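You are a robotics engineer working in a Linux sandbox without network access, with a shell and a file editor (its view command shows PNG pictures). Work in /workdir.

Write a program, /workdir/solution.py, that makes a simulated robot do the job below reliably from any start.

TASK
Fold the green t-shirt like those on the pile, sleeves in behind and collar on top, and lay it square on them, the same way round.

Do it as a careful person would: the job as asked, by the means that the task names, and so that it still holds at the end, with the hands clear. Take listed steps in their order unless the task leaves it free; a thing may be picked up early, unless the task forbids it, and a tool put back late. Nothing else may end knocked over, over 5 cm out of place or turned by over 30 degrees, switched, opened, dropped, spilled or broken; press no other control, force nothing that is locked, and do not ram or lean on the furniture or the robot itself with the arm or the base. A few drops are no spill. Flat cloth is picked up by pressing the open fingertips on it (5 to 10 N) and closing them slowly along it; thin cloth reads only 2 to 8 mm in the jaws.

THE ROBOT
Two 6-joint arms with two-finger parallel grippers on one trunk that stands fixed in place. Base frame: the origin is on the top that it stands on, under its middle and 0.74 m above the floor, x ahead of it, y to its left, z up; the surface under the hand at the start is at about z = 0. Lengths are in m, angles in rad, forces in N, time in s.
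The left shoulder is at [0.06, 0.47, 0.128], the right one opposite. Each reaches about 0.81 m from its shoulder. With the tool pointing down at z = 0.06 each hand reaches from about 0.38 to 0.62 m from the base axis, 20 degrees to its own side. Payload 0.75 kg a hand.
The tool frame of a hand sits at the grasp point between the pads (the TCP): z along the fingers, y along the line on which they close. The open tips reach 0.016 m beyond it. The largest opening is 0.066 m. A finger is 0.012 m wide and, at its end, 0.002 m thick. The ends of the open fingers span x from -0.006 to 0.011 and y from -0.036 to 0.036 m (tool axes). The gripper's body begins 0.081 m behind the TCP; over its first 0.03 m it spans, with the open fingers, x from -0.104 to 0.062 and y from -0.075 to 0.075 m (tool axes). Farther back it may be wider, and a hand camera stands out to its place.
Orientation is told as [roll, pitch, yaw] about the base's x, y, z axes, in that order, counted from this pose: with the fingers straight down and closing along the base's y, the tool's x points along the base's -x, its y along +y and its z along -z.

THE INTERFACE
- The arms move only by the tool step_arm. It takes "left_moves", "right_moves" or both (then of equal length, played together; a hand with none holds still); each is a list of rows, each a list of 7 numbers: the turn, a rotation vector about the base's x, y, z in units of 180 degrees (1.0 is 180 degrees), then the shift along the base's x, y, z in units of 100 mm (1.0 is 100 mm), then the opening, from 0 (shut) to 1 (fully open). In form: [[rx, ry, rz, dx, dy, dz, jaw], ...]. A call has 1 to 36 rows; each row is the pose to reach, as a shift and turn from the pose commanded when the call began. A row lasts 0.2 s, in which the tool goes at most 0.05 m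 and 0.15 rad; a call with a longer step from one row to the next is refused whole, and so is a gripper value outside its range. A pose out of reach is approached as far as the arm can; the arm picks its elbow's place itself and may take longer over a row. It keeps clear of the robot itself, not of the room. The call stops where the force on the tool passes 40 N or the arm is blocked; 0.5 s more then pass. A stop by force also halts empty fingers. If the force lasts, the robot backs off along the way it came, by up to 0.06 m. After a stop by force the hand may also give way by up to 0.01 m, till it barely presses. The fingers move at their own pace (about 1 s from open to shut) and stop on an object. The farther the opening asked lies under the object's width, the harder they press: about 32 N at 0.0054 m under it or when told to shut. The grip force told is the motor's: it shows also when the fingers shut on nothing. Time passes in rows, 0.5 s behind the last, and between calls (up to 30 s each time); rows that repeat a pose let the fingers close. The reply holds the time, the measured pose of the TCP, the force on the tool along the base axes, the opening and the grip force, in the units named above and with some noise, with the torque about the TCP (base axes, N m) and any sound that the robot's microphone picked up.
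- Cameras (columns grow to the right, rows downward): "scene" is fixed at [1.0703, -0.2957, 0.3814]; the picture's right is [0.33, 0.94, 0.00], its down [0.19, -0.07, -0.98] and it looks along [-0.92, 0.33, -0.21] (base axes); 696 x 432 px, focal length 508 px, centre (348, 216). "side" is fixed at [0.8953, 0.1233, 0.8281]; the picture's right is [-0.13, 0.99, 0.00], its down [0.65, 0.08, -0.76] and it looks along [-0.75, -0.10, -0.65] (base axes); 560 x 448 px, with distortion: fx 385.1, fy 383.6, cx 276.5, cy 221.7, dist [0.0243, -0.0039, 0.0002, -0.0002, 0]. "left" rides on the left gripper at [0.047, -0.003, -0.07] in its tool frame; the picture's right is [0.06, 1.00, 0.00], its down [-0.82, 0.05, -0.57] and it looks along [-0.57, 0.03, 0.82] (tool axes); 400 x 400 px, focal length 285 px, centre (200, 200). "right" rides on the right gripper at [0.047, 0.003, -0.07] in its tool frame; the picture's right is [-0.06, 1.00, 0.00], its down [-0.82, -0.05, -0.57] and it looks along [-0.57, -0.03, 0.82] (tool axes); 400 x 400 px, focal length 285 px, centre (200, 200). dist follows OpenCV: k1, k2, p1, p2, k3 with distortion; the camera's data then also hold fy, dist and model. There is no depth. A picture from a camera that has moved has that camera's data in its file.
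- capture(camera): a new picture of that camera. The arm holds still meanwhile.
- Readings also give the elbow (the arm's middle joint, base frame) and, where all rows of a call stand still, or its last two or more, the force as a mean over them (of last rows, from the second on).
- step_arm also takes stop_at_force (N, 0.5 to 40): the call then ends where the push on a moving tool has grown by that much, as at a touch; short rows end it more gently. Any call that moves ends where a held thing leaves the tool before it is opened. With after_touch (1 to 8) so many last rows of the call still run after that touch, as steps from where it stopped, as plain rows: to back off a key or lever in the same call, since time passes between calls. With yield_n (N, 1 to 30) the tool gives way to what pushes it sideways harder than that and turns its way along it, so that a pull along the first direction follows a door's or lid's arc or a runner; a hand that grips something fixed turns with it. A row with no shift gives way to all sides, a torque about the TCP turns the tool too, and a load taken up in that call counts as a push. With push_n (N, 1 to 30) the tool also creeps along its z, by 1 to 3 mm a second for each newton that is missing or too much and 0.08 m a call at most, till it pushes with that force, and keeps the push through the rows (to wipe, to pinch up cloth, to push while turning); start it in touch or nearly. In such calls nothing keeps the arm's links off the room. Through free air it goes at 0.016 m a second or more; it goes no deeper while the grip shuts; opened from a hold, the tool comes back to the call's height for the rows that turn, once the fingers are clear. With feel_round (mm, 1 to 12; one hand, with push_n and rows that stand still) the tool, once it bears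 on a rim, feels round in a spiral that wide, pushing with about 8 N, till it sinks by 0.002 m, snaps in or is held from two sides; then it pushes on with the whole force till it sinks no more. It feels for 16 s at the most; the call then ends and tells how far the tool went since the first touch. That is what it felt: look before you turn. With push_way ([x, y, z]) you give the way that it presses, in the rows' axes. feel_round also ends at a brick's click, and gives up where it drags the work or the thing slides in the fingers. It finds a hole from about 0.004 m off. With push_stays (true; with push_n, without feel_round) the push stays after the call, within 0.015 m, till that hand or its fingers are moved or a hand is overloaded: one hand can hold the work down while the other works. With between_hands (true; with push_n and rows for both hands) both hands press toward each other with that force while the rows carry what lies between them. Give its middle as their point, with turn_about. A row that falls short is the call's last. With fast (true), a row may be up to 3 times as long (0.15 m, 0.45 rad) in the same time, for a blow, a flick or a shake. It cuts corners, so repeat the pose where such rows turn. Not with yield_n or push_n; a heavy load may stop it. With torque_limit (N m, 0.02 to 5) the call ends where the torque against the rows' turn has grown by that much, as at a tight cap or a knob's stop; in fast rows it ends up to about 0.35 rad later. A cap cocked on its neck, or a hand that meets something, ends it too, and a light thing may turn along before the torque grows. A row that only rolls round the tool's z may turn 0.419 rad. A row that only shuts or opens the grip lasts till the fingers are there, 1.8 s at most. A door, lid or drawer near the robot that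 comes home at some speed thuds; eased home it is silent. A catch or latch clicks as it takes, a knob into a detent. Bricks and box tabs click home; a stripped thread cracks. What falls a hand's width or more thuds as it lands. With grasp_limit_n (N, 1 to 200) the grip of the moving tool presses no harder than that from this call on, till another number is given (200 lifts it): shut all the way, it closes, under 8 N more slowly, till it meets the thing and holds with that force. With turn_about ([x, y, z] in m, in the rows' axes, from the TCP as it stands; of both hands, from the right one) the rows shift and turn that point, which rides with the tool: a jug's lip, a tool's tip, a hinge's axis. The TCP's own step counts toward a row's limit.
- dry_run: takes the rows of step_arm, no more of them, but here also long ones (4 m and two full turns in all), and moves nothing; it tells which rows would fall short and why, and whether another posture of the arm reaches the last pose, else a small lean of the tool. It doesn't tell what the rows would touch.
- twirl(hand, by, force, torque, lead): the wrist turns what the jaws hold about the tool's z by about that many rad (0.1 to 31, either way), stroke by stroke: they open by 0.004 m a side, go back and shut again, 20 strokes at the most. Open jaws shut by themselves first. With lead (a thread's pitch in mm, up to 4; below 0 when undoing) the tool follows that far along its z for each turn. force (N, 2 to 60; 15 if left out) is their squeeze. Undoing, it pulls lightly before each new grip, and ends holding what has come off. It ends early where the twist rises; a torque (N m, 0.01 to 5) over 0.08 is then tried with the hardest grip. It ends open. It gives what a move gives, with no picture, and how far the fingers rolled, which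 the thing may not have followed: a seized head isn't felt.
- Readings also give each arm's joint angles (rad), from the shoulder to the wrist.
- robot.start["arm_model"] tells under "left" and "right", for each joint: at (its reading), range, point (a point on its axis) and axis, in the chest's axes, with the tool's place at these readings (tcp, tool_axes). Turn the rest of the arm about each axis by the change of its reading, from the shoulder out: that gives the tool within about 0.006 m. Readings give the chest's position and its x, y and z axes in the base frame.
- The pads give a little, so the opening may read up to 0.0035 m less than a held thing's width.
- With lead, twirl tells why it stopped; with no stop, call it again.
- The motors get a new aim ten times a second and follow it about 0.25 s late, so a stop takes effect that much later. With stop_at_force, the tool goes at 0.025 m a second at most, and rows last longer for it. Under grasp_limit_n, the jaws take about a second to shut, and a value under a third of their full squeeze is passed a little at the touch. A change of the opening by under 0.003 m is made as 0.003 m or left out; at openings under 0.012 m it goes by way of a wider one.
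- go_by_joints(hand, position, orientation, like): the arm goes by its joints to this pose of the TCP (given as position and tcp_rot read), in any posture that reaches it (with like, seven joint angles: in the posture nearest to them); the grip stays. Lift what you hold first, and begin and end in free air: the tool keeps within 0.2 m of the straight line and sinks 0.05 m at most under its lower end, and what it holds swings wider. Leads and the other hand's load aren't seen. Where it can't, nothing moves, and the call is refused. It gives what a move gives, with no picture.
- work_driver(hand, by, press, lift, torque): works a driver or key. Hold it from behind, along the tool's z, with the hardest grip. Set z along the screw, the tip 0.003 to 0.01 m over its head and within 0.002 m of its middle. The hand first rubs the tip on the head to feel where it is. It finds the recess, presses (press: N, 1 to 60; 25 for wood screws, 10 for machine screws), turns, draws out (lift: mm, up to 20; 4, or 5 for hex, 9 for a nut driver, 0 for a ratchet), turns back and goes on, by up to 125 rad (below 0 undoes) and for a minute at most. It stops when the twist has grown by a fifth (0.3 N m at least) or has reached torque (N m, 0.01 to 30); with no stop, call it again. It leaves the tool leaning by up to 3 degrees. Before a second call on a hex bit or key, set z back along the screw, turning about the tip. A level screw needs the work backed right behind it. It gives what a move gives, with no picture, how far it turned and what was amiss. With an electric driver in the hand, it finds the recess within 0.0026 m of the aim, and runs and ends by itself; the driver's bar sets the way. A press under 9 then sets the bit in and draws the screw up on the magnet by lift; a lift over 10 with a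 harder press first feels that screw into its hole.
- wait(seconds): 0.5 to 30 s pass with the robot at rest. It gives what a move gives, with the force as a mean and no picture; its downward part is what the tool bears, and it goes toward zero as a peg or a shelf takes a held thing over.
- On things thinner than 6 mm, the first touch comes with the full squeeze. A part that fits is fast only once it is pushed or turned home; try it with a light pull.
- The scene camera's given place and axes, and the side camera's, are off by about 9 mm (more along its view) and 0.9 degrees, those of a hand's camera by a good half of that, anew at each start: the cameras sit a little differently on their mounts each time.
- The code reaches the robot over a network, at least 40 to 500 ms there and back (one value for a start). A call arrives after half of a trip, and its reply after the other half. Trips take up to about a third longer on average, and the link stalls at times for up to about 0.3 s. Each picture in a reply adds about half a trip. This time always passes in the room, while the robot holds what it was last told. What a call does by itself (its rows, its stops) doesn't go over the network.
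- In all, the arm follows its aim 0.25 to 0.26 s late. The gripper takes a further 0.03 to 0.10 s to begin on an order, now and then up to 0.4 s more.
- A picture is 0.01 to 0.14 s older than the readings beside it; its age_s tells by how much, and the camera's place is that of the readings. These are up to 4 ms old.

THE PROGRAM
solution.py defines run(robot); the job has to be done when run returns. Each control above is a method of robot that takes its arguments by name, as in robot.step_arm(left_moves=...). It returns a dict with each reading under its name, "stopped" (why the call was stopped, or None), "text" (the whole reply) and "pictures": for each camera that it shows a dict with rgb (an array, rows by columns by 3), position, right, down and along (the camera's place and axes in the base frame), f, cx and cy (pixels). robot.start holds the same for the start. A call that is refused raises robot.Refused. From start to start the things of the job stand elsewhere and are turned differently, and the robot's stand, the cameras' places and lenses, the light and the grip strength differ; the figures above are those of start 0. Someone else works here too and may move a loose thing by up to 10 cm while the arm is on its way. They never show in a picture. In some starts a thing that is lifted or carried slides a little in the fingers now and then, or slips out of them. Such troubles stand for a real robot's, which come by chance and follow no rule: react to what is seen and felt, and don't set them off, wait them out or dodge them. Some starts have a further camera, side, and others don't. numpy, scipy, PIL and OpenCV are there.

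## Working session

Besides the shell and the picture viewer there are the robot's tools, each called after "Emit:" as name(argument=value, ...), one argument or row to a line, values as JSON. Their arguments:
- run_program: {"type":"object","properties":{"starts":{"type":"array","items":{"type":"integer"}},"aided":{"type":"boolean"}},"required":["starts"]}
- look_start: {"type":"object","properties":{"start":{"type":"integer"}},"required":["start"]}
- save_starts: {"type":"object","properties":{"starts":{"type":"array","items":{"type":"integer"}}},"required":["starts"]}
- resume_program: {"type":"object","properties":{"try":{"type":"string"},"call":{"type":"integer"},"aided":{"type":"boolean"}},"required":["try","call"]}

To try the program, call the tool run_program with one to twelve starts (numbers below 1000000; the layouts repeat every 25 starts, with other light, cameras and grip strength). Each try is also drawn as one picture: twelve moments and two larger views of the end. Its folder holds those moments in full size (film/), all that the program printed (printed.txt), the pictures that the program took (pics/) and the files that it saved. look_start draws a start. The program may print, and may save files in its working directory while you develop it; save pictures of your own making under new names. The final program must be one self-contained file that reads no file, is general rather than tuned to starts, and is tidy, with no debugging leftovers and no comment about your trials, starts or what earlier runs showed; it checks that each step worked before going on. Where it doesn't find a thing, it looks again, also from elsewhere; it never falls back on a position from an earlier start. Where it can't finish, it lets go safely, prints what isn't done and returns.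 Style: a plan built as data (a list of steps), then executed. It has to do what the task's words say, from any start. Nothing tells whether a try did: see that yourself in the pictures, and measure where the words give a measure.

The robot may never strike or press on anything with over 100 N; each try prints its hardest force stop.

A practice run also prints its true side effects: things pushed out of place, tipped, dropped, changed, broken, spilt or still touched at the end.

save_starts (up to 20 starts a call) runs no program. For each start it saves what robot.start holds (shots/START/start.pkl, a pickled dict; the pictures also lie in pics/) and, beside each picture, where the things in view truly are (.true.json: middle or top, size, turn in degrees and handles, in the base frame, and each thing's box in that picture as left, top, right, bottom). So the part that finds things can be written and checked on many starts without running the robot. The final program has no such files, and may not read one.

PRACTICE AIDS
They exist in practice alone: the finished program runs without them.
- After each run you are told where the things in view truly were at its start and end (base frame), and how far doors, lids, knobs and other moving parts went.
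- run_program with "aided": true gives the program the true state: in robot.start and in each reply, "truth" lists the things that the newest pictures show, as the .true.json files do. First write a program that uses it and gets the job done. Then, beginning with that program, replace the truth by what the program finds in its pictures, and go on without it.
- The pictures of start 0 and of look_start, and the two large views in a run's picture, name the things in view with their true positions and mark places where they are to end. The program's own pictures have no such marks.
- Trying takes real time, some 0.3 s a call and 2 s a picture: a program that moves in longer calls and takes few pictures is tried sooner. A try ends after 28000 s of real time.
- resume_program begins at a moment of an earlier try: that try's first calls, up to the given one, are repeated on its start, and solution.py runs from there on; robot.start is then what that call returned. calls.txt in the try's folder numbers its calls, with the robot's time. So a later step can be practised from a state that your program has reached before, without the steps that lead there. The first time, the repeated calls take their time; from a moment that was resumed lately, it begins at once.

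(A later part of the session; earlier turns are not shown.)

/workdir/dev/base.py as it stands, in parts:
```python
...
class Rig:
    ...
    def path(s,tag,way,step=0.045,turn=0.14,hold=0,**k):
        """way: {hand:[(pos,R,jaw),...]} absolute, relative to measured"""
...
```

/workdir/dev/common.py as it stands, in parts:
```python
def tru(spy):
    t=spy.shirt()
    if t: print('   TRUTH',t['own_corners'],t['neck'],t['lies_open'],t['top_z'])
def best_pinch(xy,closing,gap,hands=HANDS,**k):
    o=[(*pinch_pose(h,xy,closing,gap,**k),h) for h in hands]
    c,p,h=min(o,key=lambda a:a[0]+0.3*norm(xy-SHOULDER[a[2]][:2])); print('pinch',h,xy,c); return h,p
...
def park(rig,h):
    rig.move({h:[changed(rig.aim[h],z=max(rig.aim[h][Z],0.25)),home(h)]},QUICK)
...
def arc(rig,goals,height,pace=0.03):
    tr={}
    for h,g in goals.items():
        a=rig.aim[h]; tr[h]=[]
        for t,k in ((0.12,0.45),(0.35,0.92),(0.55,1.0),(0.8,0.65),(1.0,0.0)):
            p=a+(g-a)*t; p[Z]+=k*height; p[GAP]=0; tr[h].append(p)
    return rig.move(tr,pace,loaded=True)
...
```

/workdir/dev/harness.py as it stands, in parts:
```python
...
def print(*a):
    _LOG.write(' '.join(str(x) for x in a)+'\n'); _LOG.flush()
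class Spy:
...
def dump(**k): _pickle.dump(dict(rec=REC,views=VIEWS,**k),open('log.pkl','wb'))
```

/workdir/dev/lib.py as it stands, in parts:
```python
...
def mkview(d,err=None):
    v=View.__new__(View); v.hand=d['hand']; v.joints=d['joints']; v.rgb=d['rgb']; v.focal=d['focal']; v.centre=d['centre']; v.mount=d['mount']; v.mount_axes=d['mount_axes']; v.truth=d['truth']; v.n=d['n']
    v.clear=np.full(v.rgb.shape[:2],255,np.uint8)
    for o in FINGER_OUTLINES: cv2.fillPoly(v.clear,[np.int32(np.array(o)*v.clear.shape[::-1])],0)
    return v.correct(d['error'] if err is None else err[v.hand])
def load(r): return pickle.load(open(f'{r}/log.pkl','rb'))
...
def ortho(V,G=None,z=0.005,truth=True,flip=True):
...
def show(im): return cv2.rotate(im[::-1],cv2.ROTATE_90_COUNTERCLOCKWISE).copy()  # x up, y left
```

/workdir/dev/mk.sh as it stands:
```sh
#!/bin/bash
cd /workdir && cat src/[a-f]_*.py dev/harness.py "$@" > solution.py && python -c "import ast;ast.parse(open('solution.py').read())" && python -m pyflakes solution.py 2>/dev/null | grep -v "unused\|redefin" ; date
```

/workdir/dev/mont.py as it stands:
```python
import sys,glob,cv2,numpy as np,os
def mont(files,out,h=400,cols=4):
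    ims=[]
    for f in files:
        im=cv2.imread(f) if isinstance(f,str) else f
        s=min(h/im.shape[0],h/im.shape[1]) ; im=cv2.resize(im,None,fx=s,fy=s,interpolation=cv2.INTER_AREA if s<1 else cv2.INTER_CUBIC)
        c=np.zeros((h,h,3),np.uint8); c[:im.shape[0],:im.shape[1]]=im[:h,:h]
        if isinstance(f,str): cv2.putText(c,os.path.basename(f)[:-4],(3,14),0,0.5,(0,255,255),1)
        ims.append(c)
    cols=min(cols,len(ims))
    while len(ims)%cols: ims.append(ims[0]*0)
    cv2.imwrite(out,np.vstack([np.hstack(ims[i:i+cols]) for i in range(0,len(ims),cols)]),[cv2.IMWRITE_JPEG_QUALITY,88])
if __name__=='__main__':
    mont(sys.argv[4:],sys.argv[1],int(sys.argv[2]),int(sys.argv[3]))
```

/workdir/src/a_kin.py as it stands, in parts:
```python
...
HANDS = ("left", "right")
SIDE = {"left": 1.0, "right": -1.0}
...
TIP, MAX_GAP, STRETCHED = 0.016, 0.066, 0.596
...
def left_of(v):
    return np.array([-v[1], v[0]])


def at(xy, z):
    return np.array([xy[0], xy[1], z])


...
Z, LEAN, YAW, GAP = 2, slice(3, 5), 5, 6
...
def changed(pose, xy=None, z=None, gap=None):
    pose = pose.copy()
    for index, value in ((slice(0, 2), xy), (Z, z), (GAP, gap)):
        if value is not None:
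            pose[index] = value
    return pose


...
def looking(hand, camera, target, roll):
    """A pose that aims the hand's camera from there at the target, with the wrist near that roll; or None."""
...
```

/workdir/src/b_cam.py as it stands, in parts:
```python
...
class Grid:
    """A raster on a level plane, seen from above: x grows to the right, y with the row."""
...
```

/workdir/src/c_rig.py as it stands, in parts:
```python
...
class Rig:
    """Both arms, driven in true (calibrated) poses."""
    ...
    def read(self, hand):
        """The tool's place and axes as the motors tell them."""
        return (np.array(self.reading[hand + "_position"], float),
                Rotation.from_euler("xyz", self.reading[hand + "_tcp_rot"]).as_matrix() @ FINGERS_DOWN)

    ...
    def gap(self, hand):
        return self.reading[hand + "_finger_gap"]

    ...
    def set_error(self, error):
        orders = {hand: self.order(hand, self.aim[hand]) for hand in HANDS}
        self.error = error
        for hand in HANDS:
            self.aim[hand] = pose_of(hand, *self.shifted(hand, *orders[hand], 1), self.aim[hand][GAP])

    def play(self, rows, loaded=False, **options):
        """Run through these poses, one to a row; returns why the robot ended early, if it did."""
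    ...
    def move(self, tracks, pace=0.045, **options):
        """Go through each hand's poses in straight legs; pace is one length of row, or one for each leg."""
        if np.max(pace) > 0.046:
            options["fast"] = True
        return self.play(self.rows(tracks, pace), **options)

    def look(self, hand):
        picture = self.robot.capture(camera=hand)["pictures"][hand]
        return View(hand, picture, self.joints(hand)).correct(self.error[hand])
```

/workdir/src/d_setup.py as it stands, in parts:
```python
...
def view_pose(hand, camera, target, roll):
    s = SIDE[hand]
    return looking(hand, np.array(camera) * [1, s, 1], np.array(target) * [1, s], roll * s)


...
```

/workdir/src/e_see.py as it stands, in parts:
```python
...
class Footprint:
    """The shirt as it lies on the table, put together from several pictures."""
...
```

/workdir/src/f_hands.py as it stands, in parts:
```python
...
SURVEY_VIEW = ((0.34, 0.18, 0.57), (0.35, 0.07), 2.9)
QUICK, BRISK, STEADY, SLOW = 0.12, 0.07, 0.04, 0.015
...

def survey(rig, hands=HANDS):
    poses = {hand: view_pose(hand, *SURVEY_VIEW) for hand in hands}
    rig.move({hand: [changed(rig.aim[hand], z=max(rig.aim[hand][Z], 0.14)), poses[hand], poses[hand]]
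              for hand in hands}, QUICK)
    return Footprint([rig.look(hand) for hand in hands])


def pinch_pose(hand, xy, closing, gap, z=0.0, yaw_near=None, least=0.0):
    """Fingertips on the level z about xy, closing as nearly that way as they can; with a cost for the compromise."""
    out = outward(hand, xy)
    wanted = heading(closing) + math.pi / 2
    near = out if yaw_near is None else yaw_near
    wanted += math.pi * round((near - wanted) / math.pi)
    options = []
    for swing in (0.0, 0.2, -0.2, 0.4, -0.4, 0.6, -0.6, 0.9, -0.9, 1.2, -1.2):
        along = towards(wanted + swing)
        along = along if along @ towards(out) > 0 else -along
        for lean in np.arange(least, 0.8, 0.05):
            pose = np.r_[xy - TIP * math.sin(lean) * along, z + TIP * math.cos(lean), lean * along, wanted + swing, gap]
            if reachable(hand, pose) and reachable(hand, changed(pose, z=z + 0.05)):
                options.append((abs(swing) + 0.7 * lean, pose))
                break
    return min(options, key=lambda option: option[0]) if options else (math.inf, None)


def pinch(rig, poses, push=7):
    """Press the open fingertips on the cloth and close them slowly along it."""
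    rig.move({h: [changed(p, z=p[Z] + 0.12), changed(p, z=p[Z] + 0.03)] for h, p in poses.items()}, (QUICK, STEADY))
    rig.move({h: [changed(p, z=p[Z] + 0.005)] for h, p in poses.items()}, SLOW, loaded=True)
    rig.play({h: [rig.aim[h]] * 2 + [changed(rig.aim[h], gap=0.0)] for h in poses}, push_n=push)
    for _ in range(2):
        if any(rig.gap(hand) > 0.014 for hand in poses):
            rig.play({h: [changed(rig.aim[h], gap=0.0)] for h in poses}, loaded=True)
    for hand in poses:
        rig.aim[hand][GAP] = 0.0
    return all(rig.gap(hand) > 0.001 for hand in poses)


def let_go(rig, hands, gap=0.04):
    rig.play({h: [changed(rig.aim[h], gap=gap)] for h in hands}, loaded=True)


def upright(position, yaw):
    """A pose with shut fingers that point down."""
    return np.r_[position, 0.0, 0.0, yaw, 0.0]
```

View /workdir/tmp/a.jpg

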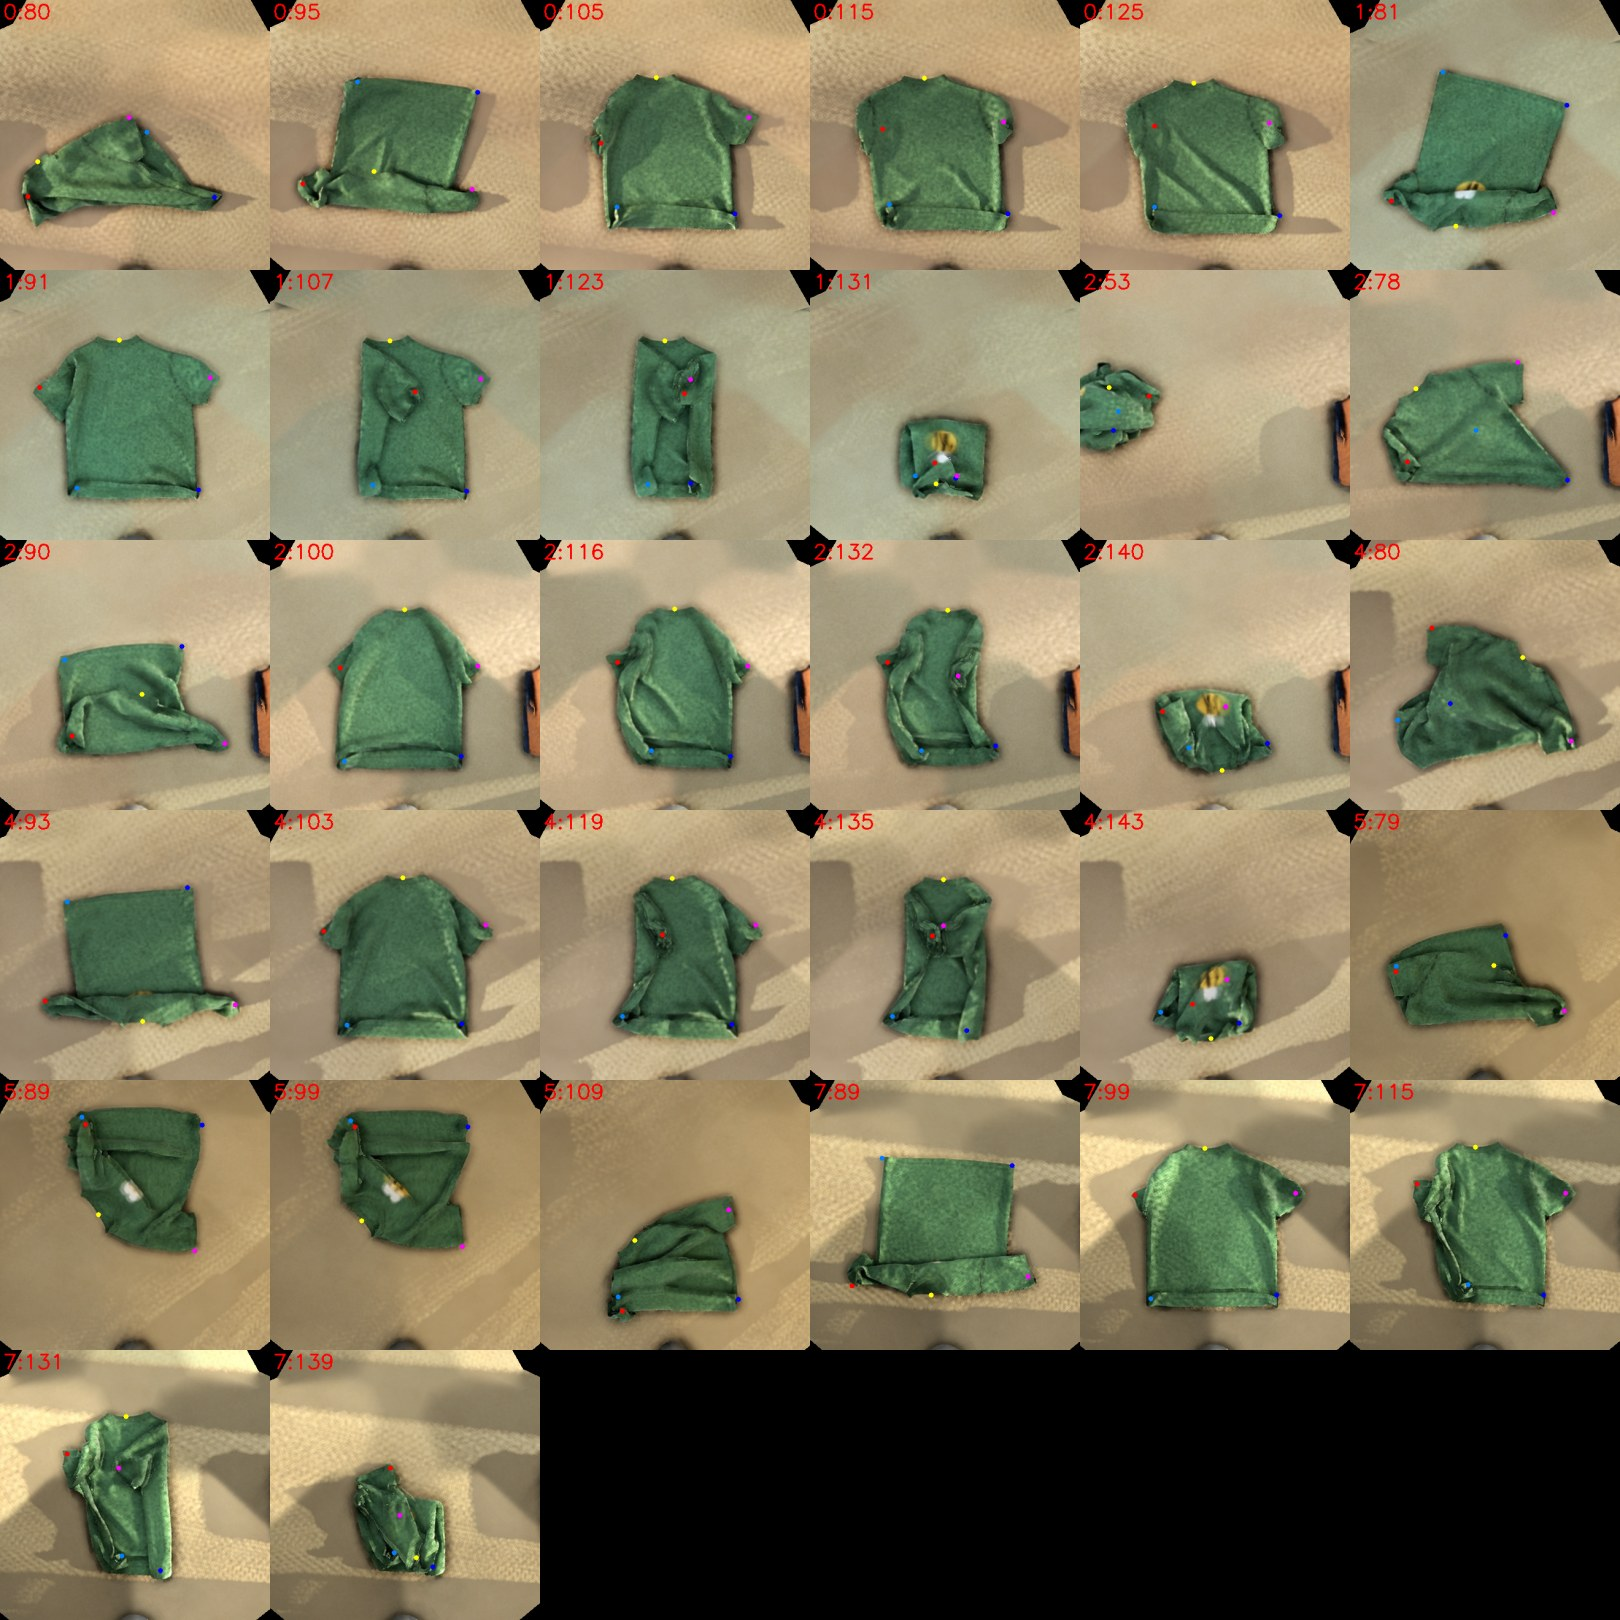

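```bash
cd /workdir && for s in 6 9 22; do echo "== $s"; grep -B6 -m1 "ENDED stopped in row . (.* the force" runs/008_start$s/log.txt | cut -c1-330; done; for s in 1 2 4 11 15; do echo "== $s"; grep -B7 -A3 "^False" runs/008_start$s/log.txt | grep -v "off(mm)" | cut -c1-200; done
```

```text
== 6
  #103 [1139s t=193.6] step_arm rows=18 {} stop=None | l [0.5913, 0.1673, 0.0251] F[-7.0, 3.8, 1.4] gap 0.0043 | r [0.5855, -0.1028, 0.0271] F[-7.6, -4.9, 3.5] gap 0.0035
       off(mm) l [-4.  4. -5.] aim [ 0.59   0.168  0.03   0.104 -0.059 -2.359  0.   ] r [-9. -1. -5.] aim [ 0.59  -0.108  0.03   0.231  0.158  2.348  0.   ]
  #104 [1154s t=195.2] step_arm rows=1 {} stop=None | l [0.593, 0.166, 0.0234] F[6.4, -4.4, 6.0] gap 0.04 | r [0.5895, -0.1, 0.0303] F[2.4, 2.9, 6.5] gap 0.0397
       off(mm) l [-3.  3. -7.] aim [ 0.59   0.168  0.03   0.104 -0.059 -2.359  0.04 ] r [-5.  2. -2.] aim [ 0.59  -0.108  0.03   0.231  0.158  2.348  0.04 ]
  #105 [1164s t=196.4] step_arm rows=8 {'fast': True} stop=stopped in row 4 (left hand): the force on the tool passed its limit at 43 N (the readings are from after the stop); the commanded pose is now the measured one | l [0.5571, 0.1737, 0.0286] F[25.5, -15.0, -10.9] gap 0.0484 | r [0.5553, -0.1144, 0.0326] F[10.5, 7.8, -5.7] 
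      TEXT ['stops so far: 1, the hardest at 43 N', 'stopped in row 4 (left hand): the force on the tool passed its limit at 43 N (the readings are from after the stop); the commanded pose is now the measured one']
      ENDED stopped in row 4 (left hand): the force on the tool passed its limit at 43 N (the readings are from after the stop); the commanded pose is now the measured one None
== 9
  #100 [842s t=175.0] step_arm rows=18 {} stop=None | l [0.5869, 0.1627, 0.0247] F[-5.5, 2.6, 2.1] gap 0.0046 | r [0.5845, -0.1194, 0.0234] F[-6.5, -4.0, 1.2] gap 0.003
       off(mm) l [-6.  3. -7.] aim [ 0.59   0.168  0.03   0.104 -0.059 -2.335  0.   ] r [-6. -5. -6.] aim [ 0.59  -0.108  0.03   0.231  0.158  2.373  0.   ]
  #101 [854s t=176.3] step_arm rows=1 {} stop=None | l [0.5887, 0.1626, 0.0218] F[3.7, -2.2, 3.7] gap 0.0394 | r [0.5864, -0.1183, 0.0218] F[1.3, 1.8, 1.7] gap 0.04
       off(mm) l [ -4.   3. -10.] aim [ 0.59   0.168  0.03   0.104 -0.059 -2.335  0.04 ] r [-4. -4. -8.] aim [ 0.59  -0.108  0.03   0.231  0.158  2.373  0.04 ]
  #102 [866s t=177.5] step_arm rows=8 {'fast': True} stop=stopped in row 3 (right hand): the force on the tool passed its limit at 47 N (the readings are from after the stop); the commanded pose is now the measured one | l [0.5657, 0.1643, 0.0475] F[3.2, -1.7, -1.7] gap 0.0483 | r [0.5666, -0.1256, 0.0359] F[-1.8, -1.5, 1.0] gap
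      TEXT ['stops so far: 1, the hardest at 47 N', 'stopped in row 3 (right hand): the force on the tool passed its limit at 47 N (the readings are from after the stop); the commanded pose is now the measured one']
      ENDED stopped in row 3 (right hand): the force on the tool passed its limit at 47 N (the readings are from after the stop); the commanded pose is now the measured one None
== 22
  #135 [1764s t=284.2] step_arm rows=18 {} stop=None | l [0.5814, 0.1033, 0.0215] F[-7.0, 4.6, 0.8] gap 0.0029 | r [0.5818, -0.1867, 0.0238] F[-7.4, -3.8, 0.3] gap 0.0034
       off(mm) l [-5.  5. -7.] aim [ 0.59   0.108  0.03   0.231 -0.158 -0.805  0.   ] r [-4. -7. -4.] aim [ 0.59  -0.168  0.03   0.104  0.059  0.773  0.   ]
  #136 [1772s t=285.6] step_arm rows=1 {} stop=None | l [0.5895, 0.1082, 0.0209] F[7.3, -3.6, 5.5] gap 0.0397 | r [0.584, -0.186, 0.0237] F[-7.4, -4.7, -0.5] gap 0.0403
       off(mm) l [ 3. 10. -8.] aim [ 0.59   0.108  0.03   0.231 -0.158 -0.805  0.04 ] r [-2. -6. -4.] aim [ 0.59  -0.168  0.03   0.104  0.059  0.773  0.04 ]
  #137 [1781s t=287.2] step_arm rows=12 {'fast': True} stop=stopped in row 5 (left hand): the force on the tool passed its limit at 40 N (the readings are from after the stop); the commanded pose is now the measured one | l [0.5478, 0.1122, 0.0721] F[-3.5, 2.7, -1.6] gap 0.0477 | r [0.555, -0.1893, 0.1715] F[-4.8, -3.7, -3.1] ga
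      TEXT ['stops so far: 1, the hardest at 40 N', 'stopped in row 5 (left hand): the force on the tool passed its limit at 40 N (the readings are from after the stop); the commanded pose is now the measured one']
      ENDED stopped in row 5 (left hand): the force on the tool passed its limit at 40 N (the readings are from after the stop); the commanded pose is now the measured one None
== 1
pinch left [0.166 0.144] 0.0
  #100 [970s t=186.5] step_arm rows=6 {'fast': True} stop=None | l [0.1643, 0.1398, 0.0533] F[-0.7, 0.0, 0.1] gap 0.0398
  #101 [977s t=187.6] step_arm rows=2 {} stop=None | l [0.1642, 0.1398, 0.027] F[-0.1, -0.7, 1.8] gap 0.0398
  #102 [988s t=189.5] step_arm rows=3 {'push_n': 7} stop=None | l [0.1649, 0.1401, 0.0174] F[-0.4, 0.3, 4.4] gap 0.0
False
  #103 [1003s t=191.5] step_arm rows=7 {} stop=None | l [0.1647, 0.0457, 0.0235] F[-1.0, 5.1, 5.1] gap 0.0
  #104 [1014s t=192.8] step_arm rows=1 {} stop=None | l [0.1633, 0.0424, 0.0237] F[-0.8, 0.6, 4.7] gap 0.0295
== 2
pinch right [ 0.166 -0.126] 0.0
  #125 [1284s t=226.8] step_arm rows=6 {'fast': True} stop=None | r [0.1661, -0.1249, 0.0522] F[0.5, 0.5, 2.1] gap 0.0398
  #126 [1288s t=227.8] step_arm rows=2 {} stop=None | r [0.1661, -0.1227, 0.0247] F[0.9, 0.2, 0.3] gap 0.0398
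  #127 [1302s t=229.8] step_arm rows=3 {'push_n': 7} stop=None | r [0.1661, -0.1223, 0.0156] F[-1.8, -6.5, 20.2] gap 0.0
False
  #128 [1313s t=231.6] step_arm rows=6 {} stop=None | r [0.1659, -0.039, 0.0189] F[-2.3, -4.9, 6.2] gap 0.0
  #129 [1324s t=232.7] step_arm rows=1 {} stop=None | r [0.1663, -0.0374, 0.0194] F[-1.3, -4.5, 8.6] gap 0.029
== 4
pinch left [0.172 0.149] 0.0
  #112 [1200s t=233.8] step_arm rows=6 {'fast': True} stop=None | l [0.1741, 0.1581, 0.052] F[0.7, -0.9, 0.9] gap 0.0396
  #113 [1202s t=235.0] step_arm rows=2 {} stop=None | l [0.1745, 0.1574, 0.0228] F[-0.4, -0.4, 0.8] gap 0.0396
  #114 [1215s t=236.9] step_arm rows=3 {'push_n': 7} stop=None | l [0.1738, 0.1574, 0.0157] F[-1.3, 2.0, 12.2] gap 0.0
False
  #115 [1225s t=239.1] step_arm rows=7 {} stop=None | l [0.175, 0.0692, 0.0195] F[-0.8, 3.5, 4.9] gap 0.0
  #116 [1243s t=241.3] step_arm rows=1 {} stop=None | l [0.1749, 0.0686, 0.0197] F[0.4, -0.7, 4.8] gap 0.0293
== 11
pinch left [0.17  0.131] 0.0
  #113 [1159s t=221.7] step_arm rows=6 {'fast': True} stop=None | l [0.1686, 0.1352, 0.0602] F[0.4, 0.1, 1.5] gap 0.0405
  #114 [1162s t=223.0] step_arm rows=3 {} stop=None | l [0.1694, 0.1326, 0.0293] F[0.8, -1.3, 1.5] gap 0.0405
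  #115 [1177s t=225.3] step_arm rows=3 {'push_n': 7} stop=None | l [0.1693, 0.1325, 0.0192] F[-1.4, 4.1, 18.5] gap 0.0
False
  #116 [1189s t=227.4] step_arm rows=7 {} stop=None | l [0.1664, 0.0444, 0.0238] F[-1.8, 5.7, 9.9] gap 0.0
  #117 [1197s t=228.7] step_arm rows=1 {} stop=None | l [0.1669, 0.0421, 0.0242] F[-0.8, 5.8, 8.1] gap 0.0296
== 15
pinch left [0.158 0.107] 0.0
  #99 [963s t=187.9] step_arm rows=6 {'fast': True} stop=None | l [0.1573, 0.0981, 0.057] F[0.7, -0.3, 2.5] gap 0.0402
  #100 [964s t=189.0] step_arm rows=2 {} stop=None | l [0.1583, 0.0979, 0.027] F[0.0, -0.9, 2.0] gap 0.0402
  #101 [966s t=190.9] step_arm rows=3 {'push_n': 7} stop=None | l [0.1594, 0.0977, 0.0192] F[-1.0, -0.7, 2.0] gap 0.0
False
  #102 [970s t=193.1] step_arm rows=7 {} stop=None | l [0.1606, 0.0078, 0.0225] F[-0.5, 4.0, 0.1] gap 0.0
  #103 [979s t=194.4] step_arm rows=1 {} stop=None | l [0.1608, 0.0065, 0.0225] F[-0.1, 3.9, -0.3] gap 0.03
```

```bash
cd /workdir && python - <<'EOF'
exec(open('/workdir/dev/lib.py').read())
d=load('runs/008_start1'); V=[mkview(v) for v in d['views'][28:]]
ims=[]
for n in (91,123,131):
    g=[v for v in V if v.n in (n,n+1)]
    im,G=ortho(g,Grid((0.1,-0.25),(0.6,0.25),0.0009),z=0.008 if n<130 else 0.02,truth=False); ims.append(show(im))
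d=load('runs/008_start11'); V=[mkview(v) for v in d['views'][28:]]
for k in (-8,-4,-2):
    g=V[k:][:2]
    im,G=ortho(g,Grid((0.1,-0.25),(0.6,0.25),0.0009),z=0.008 if k<-2 else 0.02,truth=False); ims.append(show(im))
mont(ims,'tmp/a.jpg',530,3)
EOF
```

```text
(no output)
```

View /workdir/tmp/a.jpg

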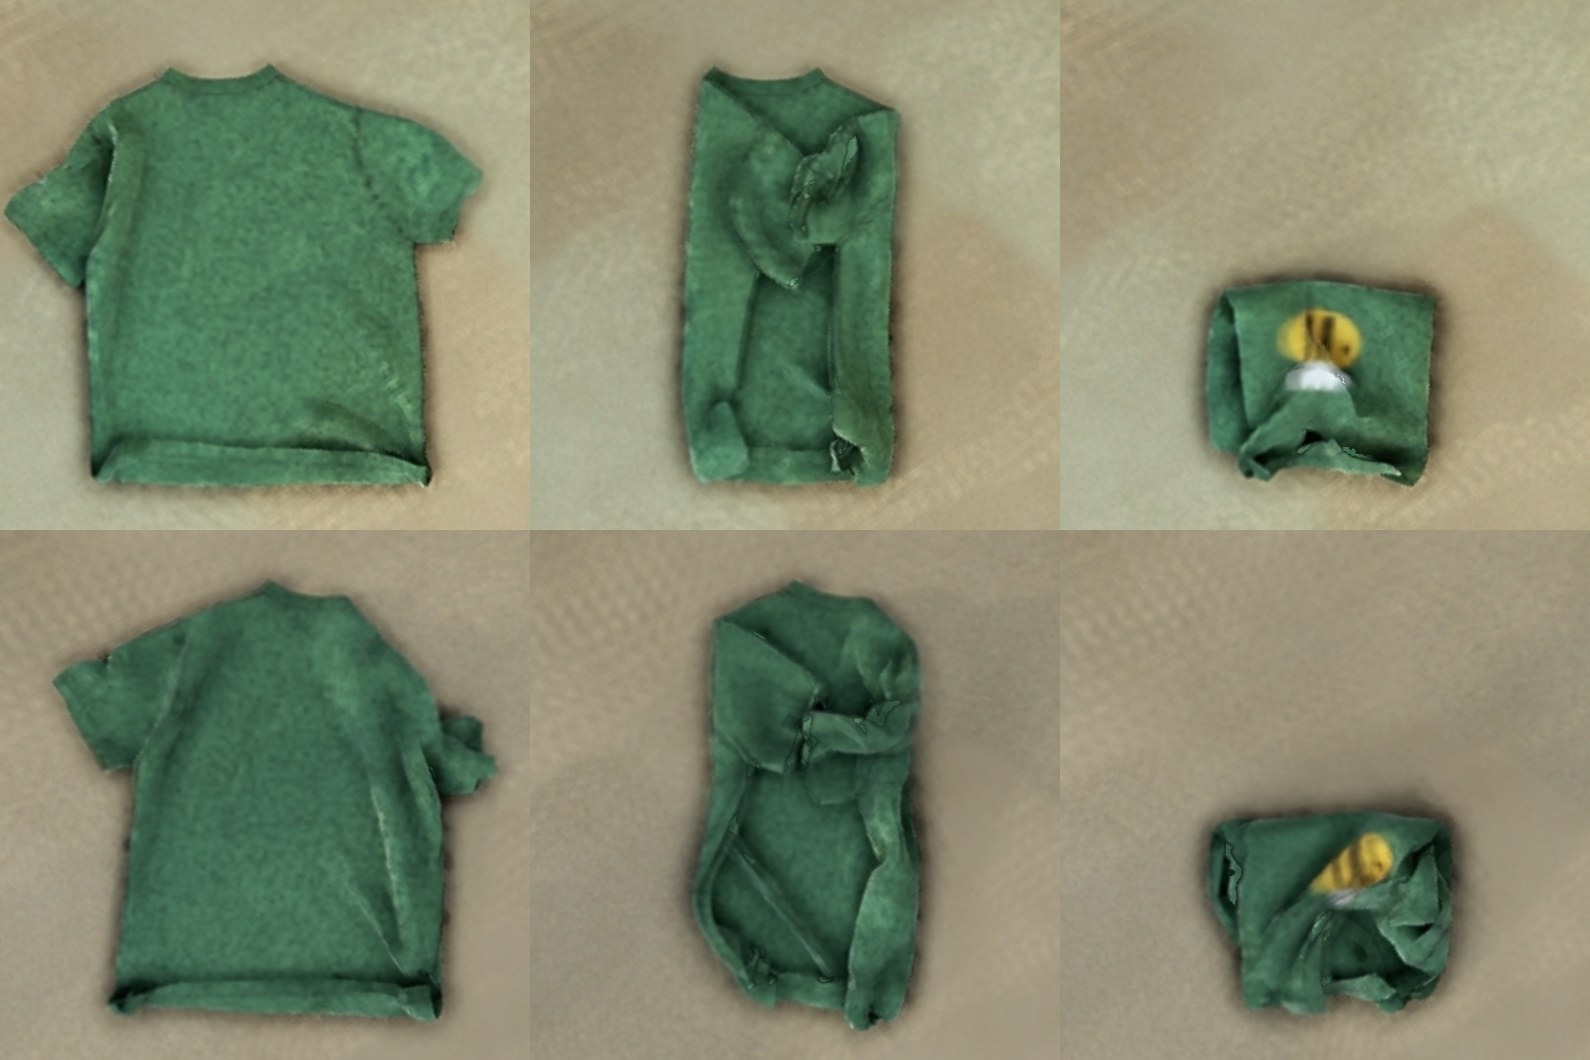

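View /workdir/runs/008_start1/film.png

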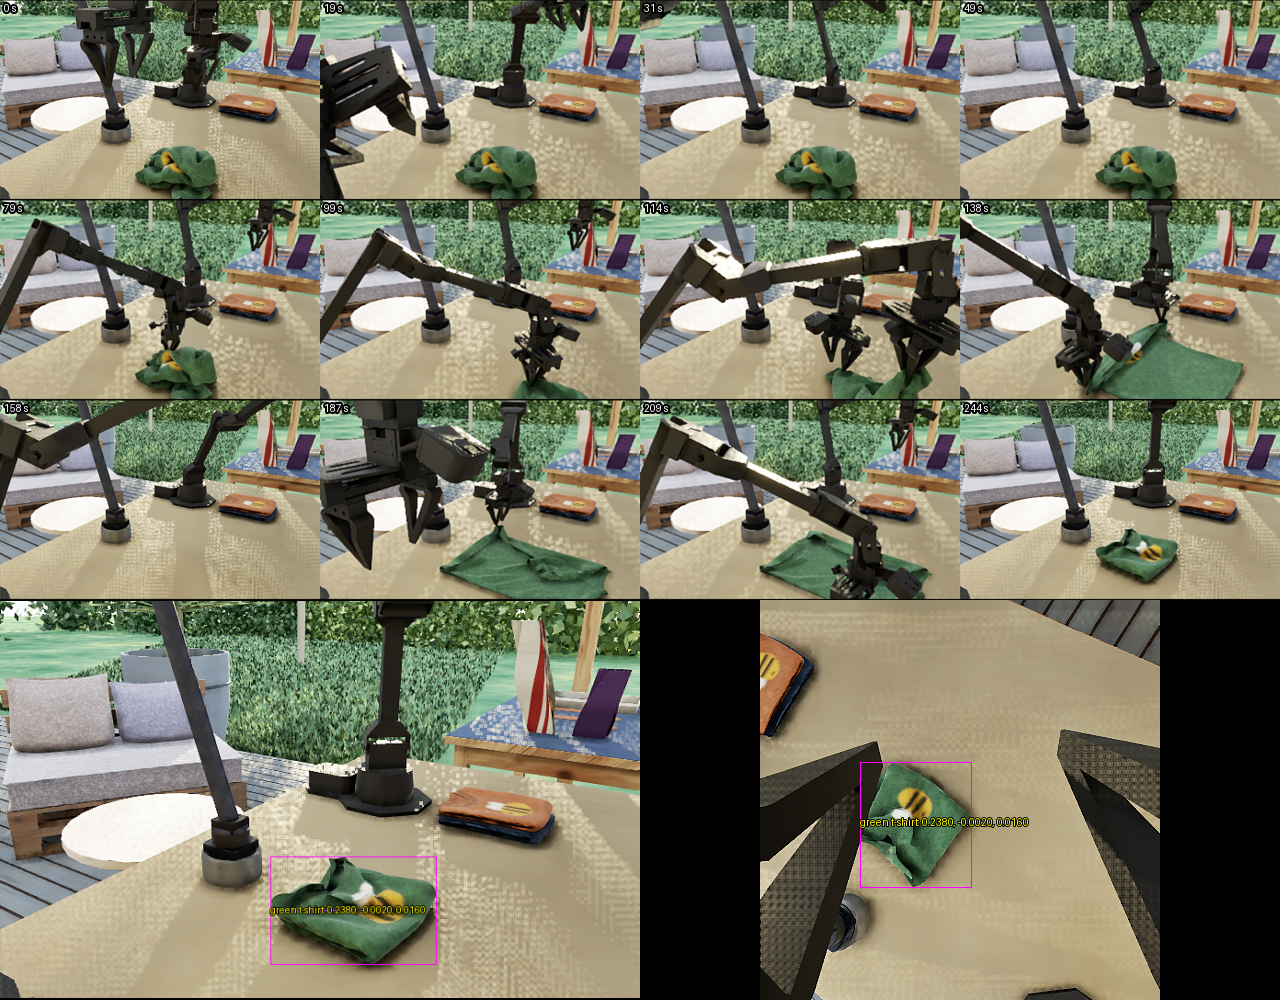

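```bash
cd /workdir && python dev/mont.py tmp/a.jpg 400 4 $(for s in 0 2 4 6 7 9 11 15; do ls runs/008_start$s/pics/*scene.png | grep -v /000 | head -1; done) && python - <<'EOF'
import cv2
im=cv2.imread('/workdir/tmp/a.jpg'); import numpy as np
cv2.imwrite('/workdir/tmp/a.jpg',np.vstack([im[:250],im[400:650]]))
EOF
for s in 0 1 2 4 6 7 9 11 15; do grep -A2 -m1 "^pull [-0-9.]* [0-9.]*$" runs/008_start$s/log.txt | grep -E "TRUTH|pull" | cut -c1-170; done
```

```text
pull -2.5 0.28141321317753304
   TRUTH [[0.649, -0.123, 0.459], [0.654, 0.137, 0.481], [0.676, 0.171, 0.166], [0.627, -0.137, 0.122]] [0.635, 0.069, 0.078] 0.16 0.49
pull -2.75 0.2837046418373469
   TRUTH [[0.642, -0.14, 0.458], [0.649, 0.13, 0.465], [0.665, 0.149, 0.133], [0.62, -0.186, 0.124]] [0.655, 0.045, 0.062] 0.14 0.495
pull -2.9 0.27514112070766683
   TRUTH [[0.639, -0.128, 0.469], [0.632, 0.136, 0.465], [0.643, 0.16, 0.141], [0.653, -0.167, 0.14]] [0.652, -0.007, 0.052] 0.16 0.485
pull -2.0 0.28636749256479105
   TRUTH [[0.647, -0.124, 0.473], [0.643, 0.143, 0.472], [0.637, 0.169, 0.122], [0.649, -0.14, 0.12]] [0.628, 0.007, 0.052] 0.16 0.49
pull -0.9 0.2800954816188613
   TRUTH [[0.652, 0.161, 0.46], [0.642, -0.099, 0.463], [0.683, -0.132, 0.117], [0.652, 0.217, 0.131]] [0.635, 0.008, 0.059] 0.15 0.488
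pull -1.0499999999999998 0.2812710056710031
   TRUTH [[0.65, -0.128, 0.462], [0.649, 0.144, 0.46], [0.662, 0.2, 0.122], [0.665, -0.17, 0.129]] [0.66, 0.02, 0.053] 0.15 0.484
pull -2.6500000000000004 0.27485057499196947
   TRUTH [[0.638, 0.156, 0.481], [0.647, -0.109, 0.46], [0.631, -0.154, 0.125], [0.638, 0.173, 0.126]] [0.608, 0.029, 0.066] 0.17 0.489
pull 0.7999999999999999 0.2796705209063954
   TRUTH [[0.64, -0.131, 0.455], [0.629, 0.133, 0.467], [0.628, 0.135, 0.129], [0.66, -0.174, 0.123]] [0.645, -0.028, 0.048] 0.15 0.481
pull -0.44999999999999996 0.2705185648879539
   TRUTH [[0.645, -0.163, 0.461], [0.644, 0.094, 0.458], [0.62, 0.124, 0.141], [0.626, -0.198, 0.12]] [0.654, -0.026, 0.054] 0.14 0.484
```

View /workdir/tmp/a.jpg

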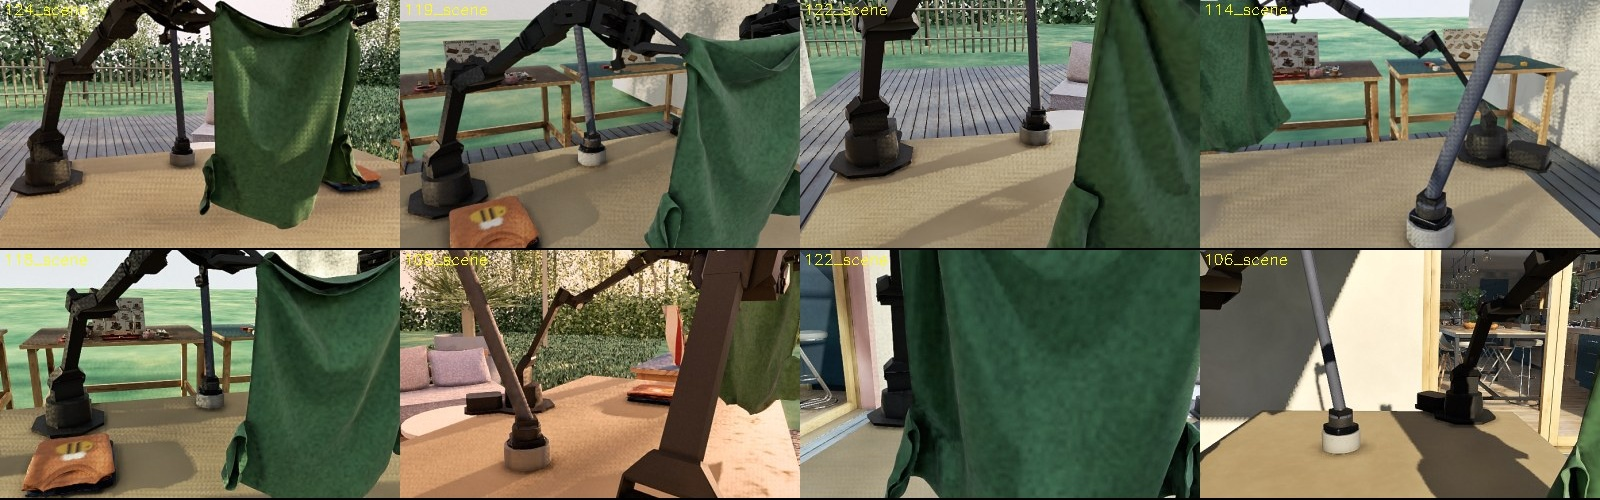

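```bash
cd /workdir && python - <<'EOF'
s=open('src/f_hands.py').read()
a=s.index('def survey('); b=s.index('def pinch_pose(')
s=s[:a]+'''def rise(rig, hands, z=0.12):
    """Take the hands that are near the table straight up, without haste."""
    low = [hand for hand in hands if rig.aim[hand][Z] < z - 0.02]
    if low:
        rig.move({hand: [changed(rig.aim[hand], z=z)] for hand in low}, STEADY)


def survey(rig, hands=HANDS):
    rise(rig, hands)
    rig.move({hand: [view_pose(hand, *SURVEY_VIEW)] * 2 for hand in hands}, QUICK)
    return Footprint([rig.look(hand) for hand in hands])


'''+s[b:]
a=s.index('def pinch('); b=s.index('def let_go(')
s=s[:a]+'''def pinch(rig, poses, push=7):
    """Press the open fingertips on the cloth and close them slowly along it."""
    rig.move({h: [changed(p, z=p[Z] + 0.14), changed(p, z=p[Z] + 0.03)] for h, p in poses.items()}, (QUICK, STEADY))
    rig.move({h: [changed(p, z=p[Z] + 0.004)] for h, p in poses.items()}, SLOW, loaded=True)
    rig.play({h: [rig.aim[h]] * 4 + [changed(rig.aim[h], gap=0.0)] for h in poses}, push_n=push)
    for _ in range(2):
        if any(rig.gap(hand) > 0.02 for hand in poses):
            rig.play({h: [changed(rig.aim[h], gap=0.0)] for h in poses}, loaded=True)
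    for hand in poses:
        rig.aim[hand][GAP] = 0.0
    return all(rig.gap(hand) > 0.001 for hand in poses)


'''+s[b:]
open('src/f_hands.py','w').write(s)
EOF
cat > dev/res.py <<'EOF'
# prints a header that gives a resumed program the calibration of an earlier try
import sys,pickle,numpy as np
d=pickle.load(open(f'/workdir/runs/{sys.argv[1]}/log.pkl','rb'))
open('/workdir/dev/err.py','w').write('ERR={'+','.join(f'{h!r}:np.array({np.round(e,5).tolist()})' for h,e in d['error'].items())+'}\n')
EOF
python dev/res.py 008_start1; sed -n 118,126p runs/008_start1/calls.txt | cut -c1-100
cat > dev/r1.py <<'EOF'
def close_look(rig,h,xy,z=0.0,dist=0.36):
    cam=at(xy,dist+z)
    for roll in (2.9,):
        p=looking(h,cam,xy,roll*SIDE[h])
    rise(rig,(h,),0.16); rig.move({h:[p,p]},BRISK); return rig.look(h)
def run(robot):
    spy=Spy(robot); rig=Rig(spy); rig.set_error(ERR)
    try:
        f=Footprint([rig.look(h) for h in HANDS])
        up=np.array([1.0,0]); ac=left_of(up); U=f.outline@up; V=f.outline@ac
        mid=(V.max()+V.min())/2; u0=np.percentile(U,8); L=U.max(); print(u0,L,V.min(),V.max())
        poses={h:best_pinch((mid+SIDE[h]*0.068)*ac+(u0+0.018)*up,up,0.05,(h,),least=0.55)[1] for h in HANDS}
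        print(pinch(rig,poses))
        uf=L-0.229-0.007; r=uf-(u0+0.018)
        arc(rig,{h:changed(rig.aim[h],xy=rig.aim[h][:2]+2*r*up,z=rig.aim[h][Z]+0.015) for h in HANDS},0.8*r,0.04); let_go(rig,HANDS,0.035)
        f=survey(rig); tru(spy)
        U=f.outline@up; V=f.outline@ac; mid=(V.max()+V.min())/2; u0=U[np.abs(V-mid)<0.02].min(); print(u0,U.max(),V.min(),V.max())
        h='left'; park(rig,'right')
        pose=best_pinch(mid*ac+(u0+0.015)*up,up,0.055,(h,))[1]
        print(pinch(rig,{h:pose})); yaw=rig.aim[h][YAW]
        a=rig.aim[h]
        rig.move({h:[upright((a[0]+0.02,a[1],0.1),yaw),upright((a[0]+0.1,a[1],0.22),yaw),upright((a[0]+0.14,a[1],0.31),yaw)]},0.03); spy.capture(camera='scene')
        rig.move({'right':[looking('right',np.array([0.15,-0.2,0.3]),np.array([0.7,0.2]),0.0)]},QUICK); rig.look('right')
        E=np.array([0.307-0.1145,0.483]); top=0.042+TIP
        def P(s,z): return upright((E[0]+s,E[1],top+z),yaw)
        rig.move({h:[upright((0.25,0.3,0.31),yaw),P(-0.03,0.235),P(-0.03,0.235)]},0.03); spy.capture(camera='scene')
        rig.move({h:[P(0.07,0.19),P(0.15,0.115)]},0.02); spy.capture(camera='scene')
        rig.move({h:[P(0.2,0.06),P(0.215,0.012)]},0.02); spy.capture(camera='scene')
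        let_go(rig,(h,),0.04)
        close_look(rig,h,np.array([0.307,0.483]),0.05); spy.capture(camera='scene'); tru(spy)
    finally: dump(error=ERR,skip=0)
EOF
dev/mk.sh dev/common.py dev/err.py dev/r1.py; python - <<'EOF'
exec(open('/workdir/dev/lib.py').read())
print(looking('left',at((0.307,0.483),0.41),np.array([0.307,0.483]),2.9), looking('right',np.array([0.15,-0.2,0.3]),np.array([0.7,0.2]),0.0))
EOF
```

```text
118 219.5 s step_arm
119 221.6 s step_arm
120 222.8 s step_arm
121 224.0 s step_arm
122 227.7 s step_arm
123 227.8 s capture
124 228.1 s capture
125 231.1 s step_arm
126 232.4 s step_arm
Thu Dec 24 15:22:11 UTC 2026
[ 0.308  0.483  0.326  0.596  0.127 -2.932  0.066] [ 0.213 -0.156  0.266  1.356  0.03   2.016  0.066]
```

Emit:
resume_program(
  try="008_start1",
  call=122,
  aided=true,
)

```text
start 1: the program ran to its end; ended at 282 s after 30 calls; force stops 0; side effects: none; picture: runs/009_start1/film.png
truly, at the start (base frame, m): green t-shirt middle [0.286, -0.086, 0.029], its own corners (two of the hem, then the upper outer ends) [[0.332, -0.066, 0.001], [0.284, -0.074, 0.001], [0.219, -0.019, 0.002], [0.325, -0.181, 0.005]], the middle of its top edge [0.24, -0.118, 0.002], 22% lying open
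truly, at the end (base frame, m): green t-shirt middle [0.329, 0.491, 0.061], its own corners (two of the hem, then the upper outer ends) [[0.257, 0.418, 0.043], [0.296, 0.549, 0.045], [0.343, 0.428, 0.064], [0.186, 0.502, 0.045]], the middle of its top edge [0.249, 0.507, 0.043], 25% lying open; folded t-shirt middle [0.307, 0.483, 0.031], turned 91.0 degrees; folded t-shirt middle [0.309, 0.48, 0.01], turned 89.0 degrees
```

```bash
cd /workdir; grep -v "off(mm)" runs/009_start1/log.txt | cut -c1-190; ls runs/009_start1/pics; python - <<'EOF'
exec(open('/workdir/dev/lib.py').read())
fs=[f for f in sorted(glob.glob('runs/009_start1/pics/*.png')) if not os.path.basename(f).startswith('000')][2:]
ims=[]
for f in fs:
    im=cv2.imread(f)
    if 'scene' in f: im=im[20:400,200:640]
    ims.append(im)
mont(ims,'tmp/a.jpg',400,4)
EOF
```

```text
0.14600000000000002 0.5319999999999999 -0.09399999999999997 0.10599999999999998
pinch left [0.164 0.074] 0.385
pinch right [ 0.164 -0.062] 0.385
  #3 [748s t=231.1] step_arm rows=11 {'fast': True} stop=None | l [0.1642, 0.08, 0.0517] F[1.0, -0.9, 1.3] gap 0.05 | r [0.1639, -0.0803, 0.044] F[1.0, 0.9, 1.4] gap 0.0517
  #4 [754s t=232.5] step_arm rows=2 {} stop=None | l [0.1646, 0.0779, 0.0268] F[-0.9, 1.2, 8.0] gap 0.0497 | r [0.1639, -0.075, 0.0202] F[-0.6, -1.8, 8.1] gap 0.0515
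  #5 [776s t=235.2] step_arm rows=5 {'push_n': 7} stop=None | l [0.1683, 0.0782, 0.0265] F[1.0, 2.3, 9.6] gap 0.0063 | r [0.1679, -0.075, 0.0203] F[0.8, -1.9, 10.2] gap 0.0076
True
  #6 [805s t=238.3] step_arm rows=12 {} stop=None | l [0.4219, 0.0792, 0.034] F[-2.9, 2.1, 5.4] gap 0.0061 | r [0.4185, -0.0761, 0.0277] F[-3.4, -2.2, 4.6] gap 0.0074
  #7 [857s t=244.0] step_arm rows=1 {} stop=None | l [0.4265, 0.0819, 0.0324] F[-1.6, 1.2, 1.9] gap 0.0349 | r [0.4236, -0.0781, 0.0267] F[-0.6, -1.6, 2.0] gap 0.0353
  #8 [867s t=245.3] step_arm rows=3 {} stop=None | l [0.4256, 0.0814, 0.0969] F[0.4, -0.4, -1.8] gap 0.0351 | r [0.4228, -0.079, 0.0866] F[0.2, 0.5, -1.8] gap 0.0355
  #9 [873s t=247.8] step_arm rows=9 {'fast': True} stop=None | l [0.3451, 0.1587, 0.4914] F[-2.3, 2.1, -5.5] gap 0.0661 | r [0.3474, -0.1648, 0.4855] F[-2.8, -3.1, -4.6] gap 0.0655
   TRUTH [[0.452, -0.04, 0.03], [0.432, 0.05, 0.022], [0.392, -0.025, 0.016], [0.43, -0.035, 0.018]] [0.522, 0.022, 0.002] 0.29 0.046
0.302 0.5299999999999999 -0.09599999999999997 0.10200000000000009
  #12 [878s t=251.8] step_arm rows=14 {'fast': True} stop=None | r [0.3272, -0.443, 0.2813] F[1.9, 0.6, 0.9] gap 0.0655
pinch left [0.317 0.003] 0.0
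  #13 [881s t=254.9] step_arm rows=12 {'fast': True} stop=None | l [0.3139, 0.0019, 0.0509] F[1.0, -0.3, 1.2] gap 0.0547
  #14 [885s t=256.0] step_arm rows=2 {} stop=None | l [0.3157, -0.0013, 0.0245] F[0.7, 0.1, 4.2] gap 0.0545
  #15 [908s t=259.1] step_arm rows=5 {'push_n': 7} stop=None | l [0.3204, -0.001, 0.0228] F[1.5, -1.8, 10.4] gap 0.0056
True
  #16 [932s t=262.2] step_arm rows=12 {} stop=None | l [0.4577, -0.0066, 0.2854] F[4.1, -5.1, 0.8] gap 0.005
  #18 [956s t=265.1] step_arm rows=10 {'fast': True} stop=None | r [0.2155, -0.1621, 0.2648] F[0.0, -2.1, -0.2] gap 0.0655
  #20 [987s t=270.2] step_arm rows=21 {} stop=None | l [0.1608, 0.4824, 0.3042] F[1.0, -0.7, 1.0] gap 0.005
  #22 [1010s t=273.5] step_arm rows=12 {} stop=None | l [0.3417, 0.4826, 0.1795] F[-0.6, 0.4, -0.2] gap 0.005
  #24 [1029s t=275.8] step_arm rows=7 {} stop=None | l [0.4083, 0.4816, 0.074] F[0.4, -0.1, 1.8] gap 0.005
  #26 [1041s t=277.4] step_arm rows=1 {} stop=None | l [0.4081, 0.4809, 0.072] F[0.5, 0.9, 1.8] gap 0.04
  #27 [1050s t=278.7] step_arm rows=3 {} stop=None | l [0.4071, 0.4805, 0.1505] F[0.5, 0.7, -2.0] gap 0.04
  #28 [1057s t=281.5] step_arm rows=11 {'fast': True} stop=None | l [0.3144, 0.4802, 0.327] F[1.1, 0.7, -2.6] gap 0.0661
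   TRUTH [[0.257, 0.418, 0.043], [0.296, 0.549, 0.045], [0.343, 0.428, 0.064], [0.186, 0.502, 0.045]] [0.249, 0.507, 0.043] 0.25 0.106
151_left.json
151_left.png
152_right.json
152_right.png
162_left.json
162_left.png
163_right.json
163_right.png
170_scene.json
170_scene.png
172_right.json
172_right.png
174_scene.json
174_scene.png
176_scene.json
176_scene.png
178_scene.json
178_scene.png
182_left.json
182_left.png
183_scene.json
183_scene.png
```

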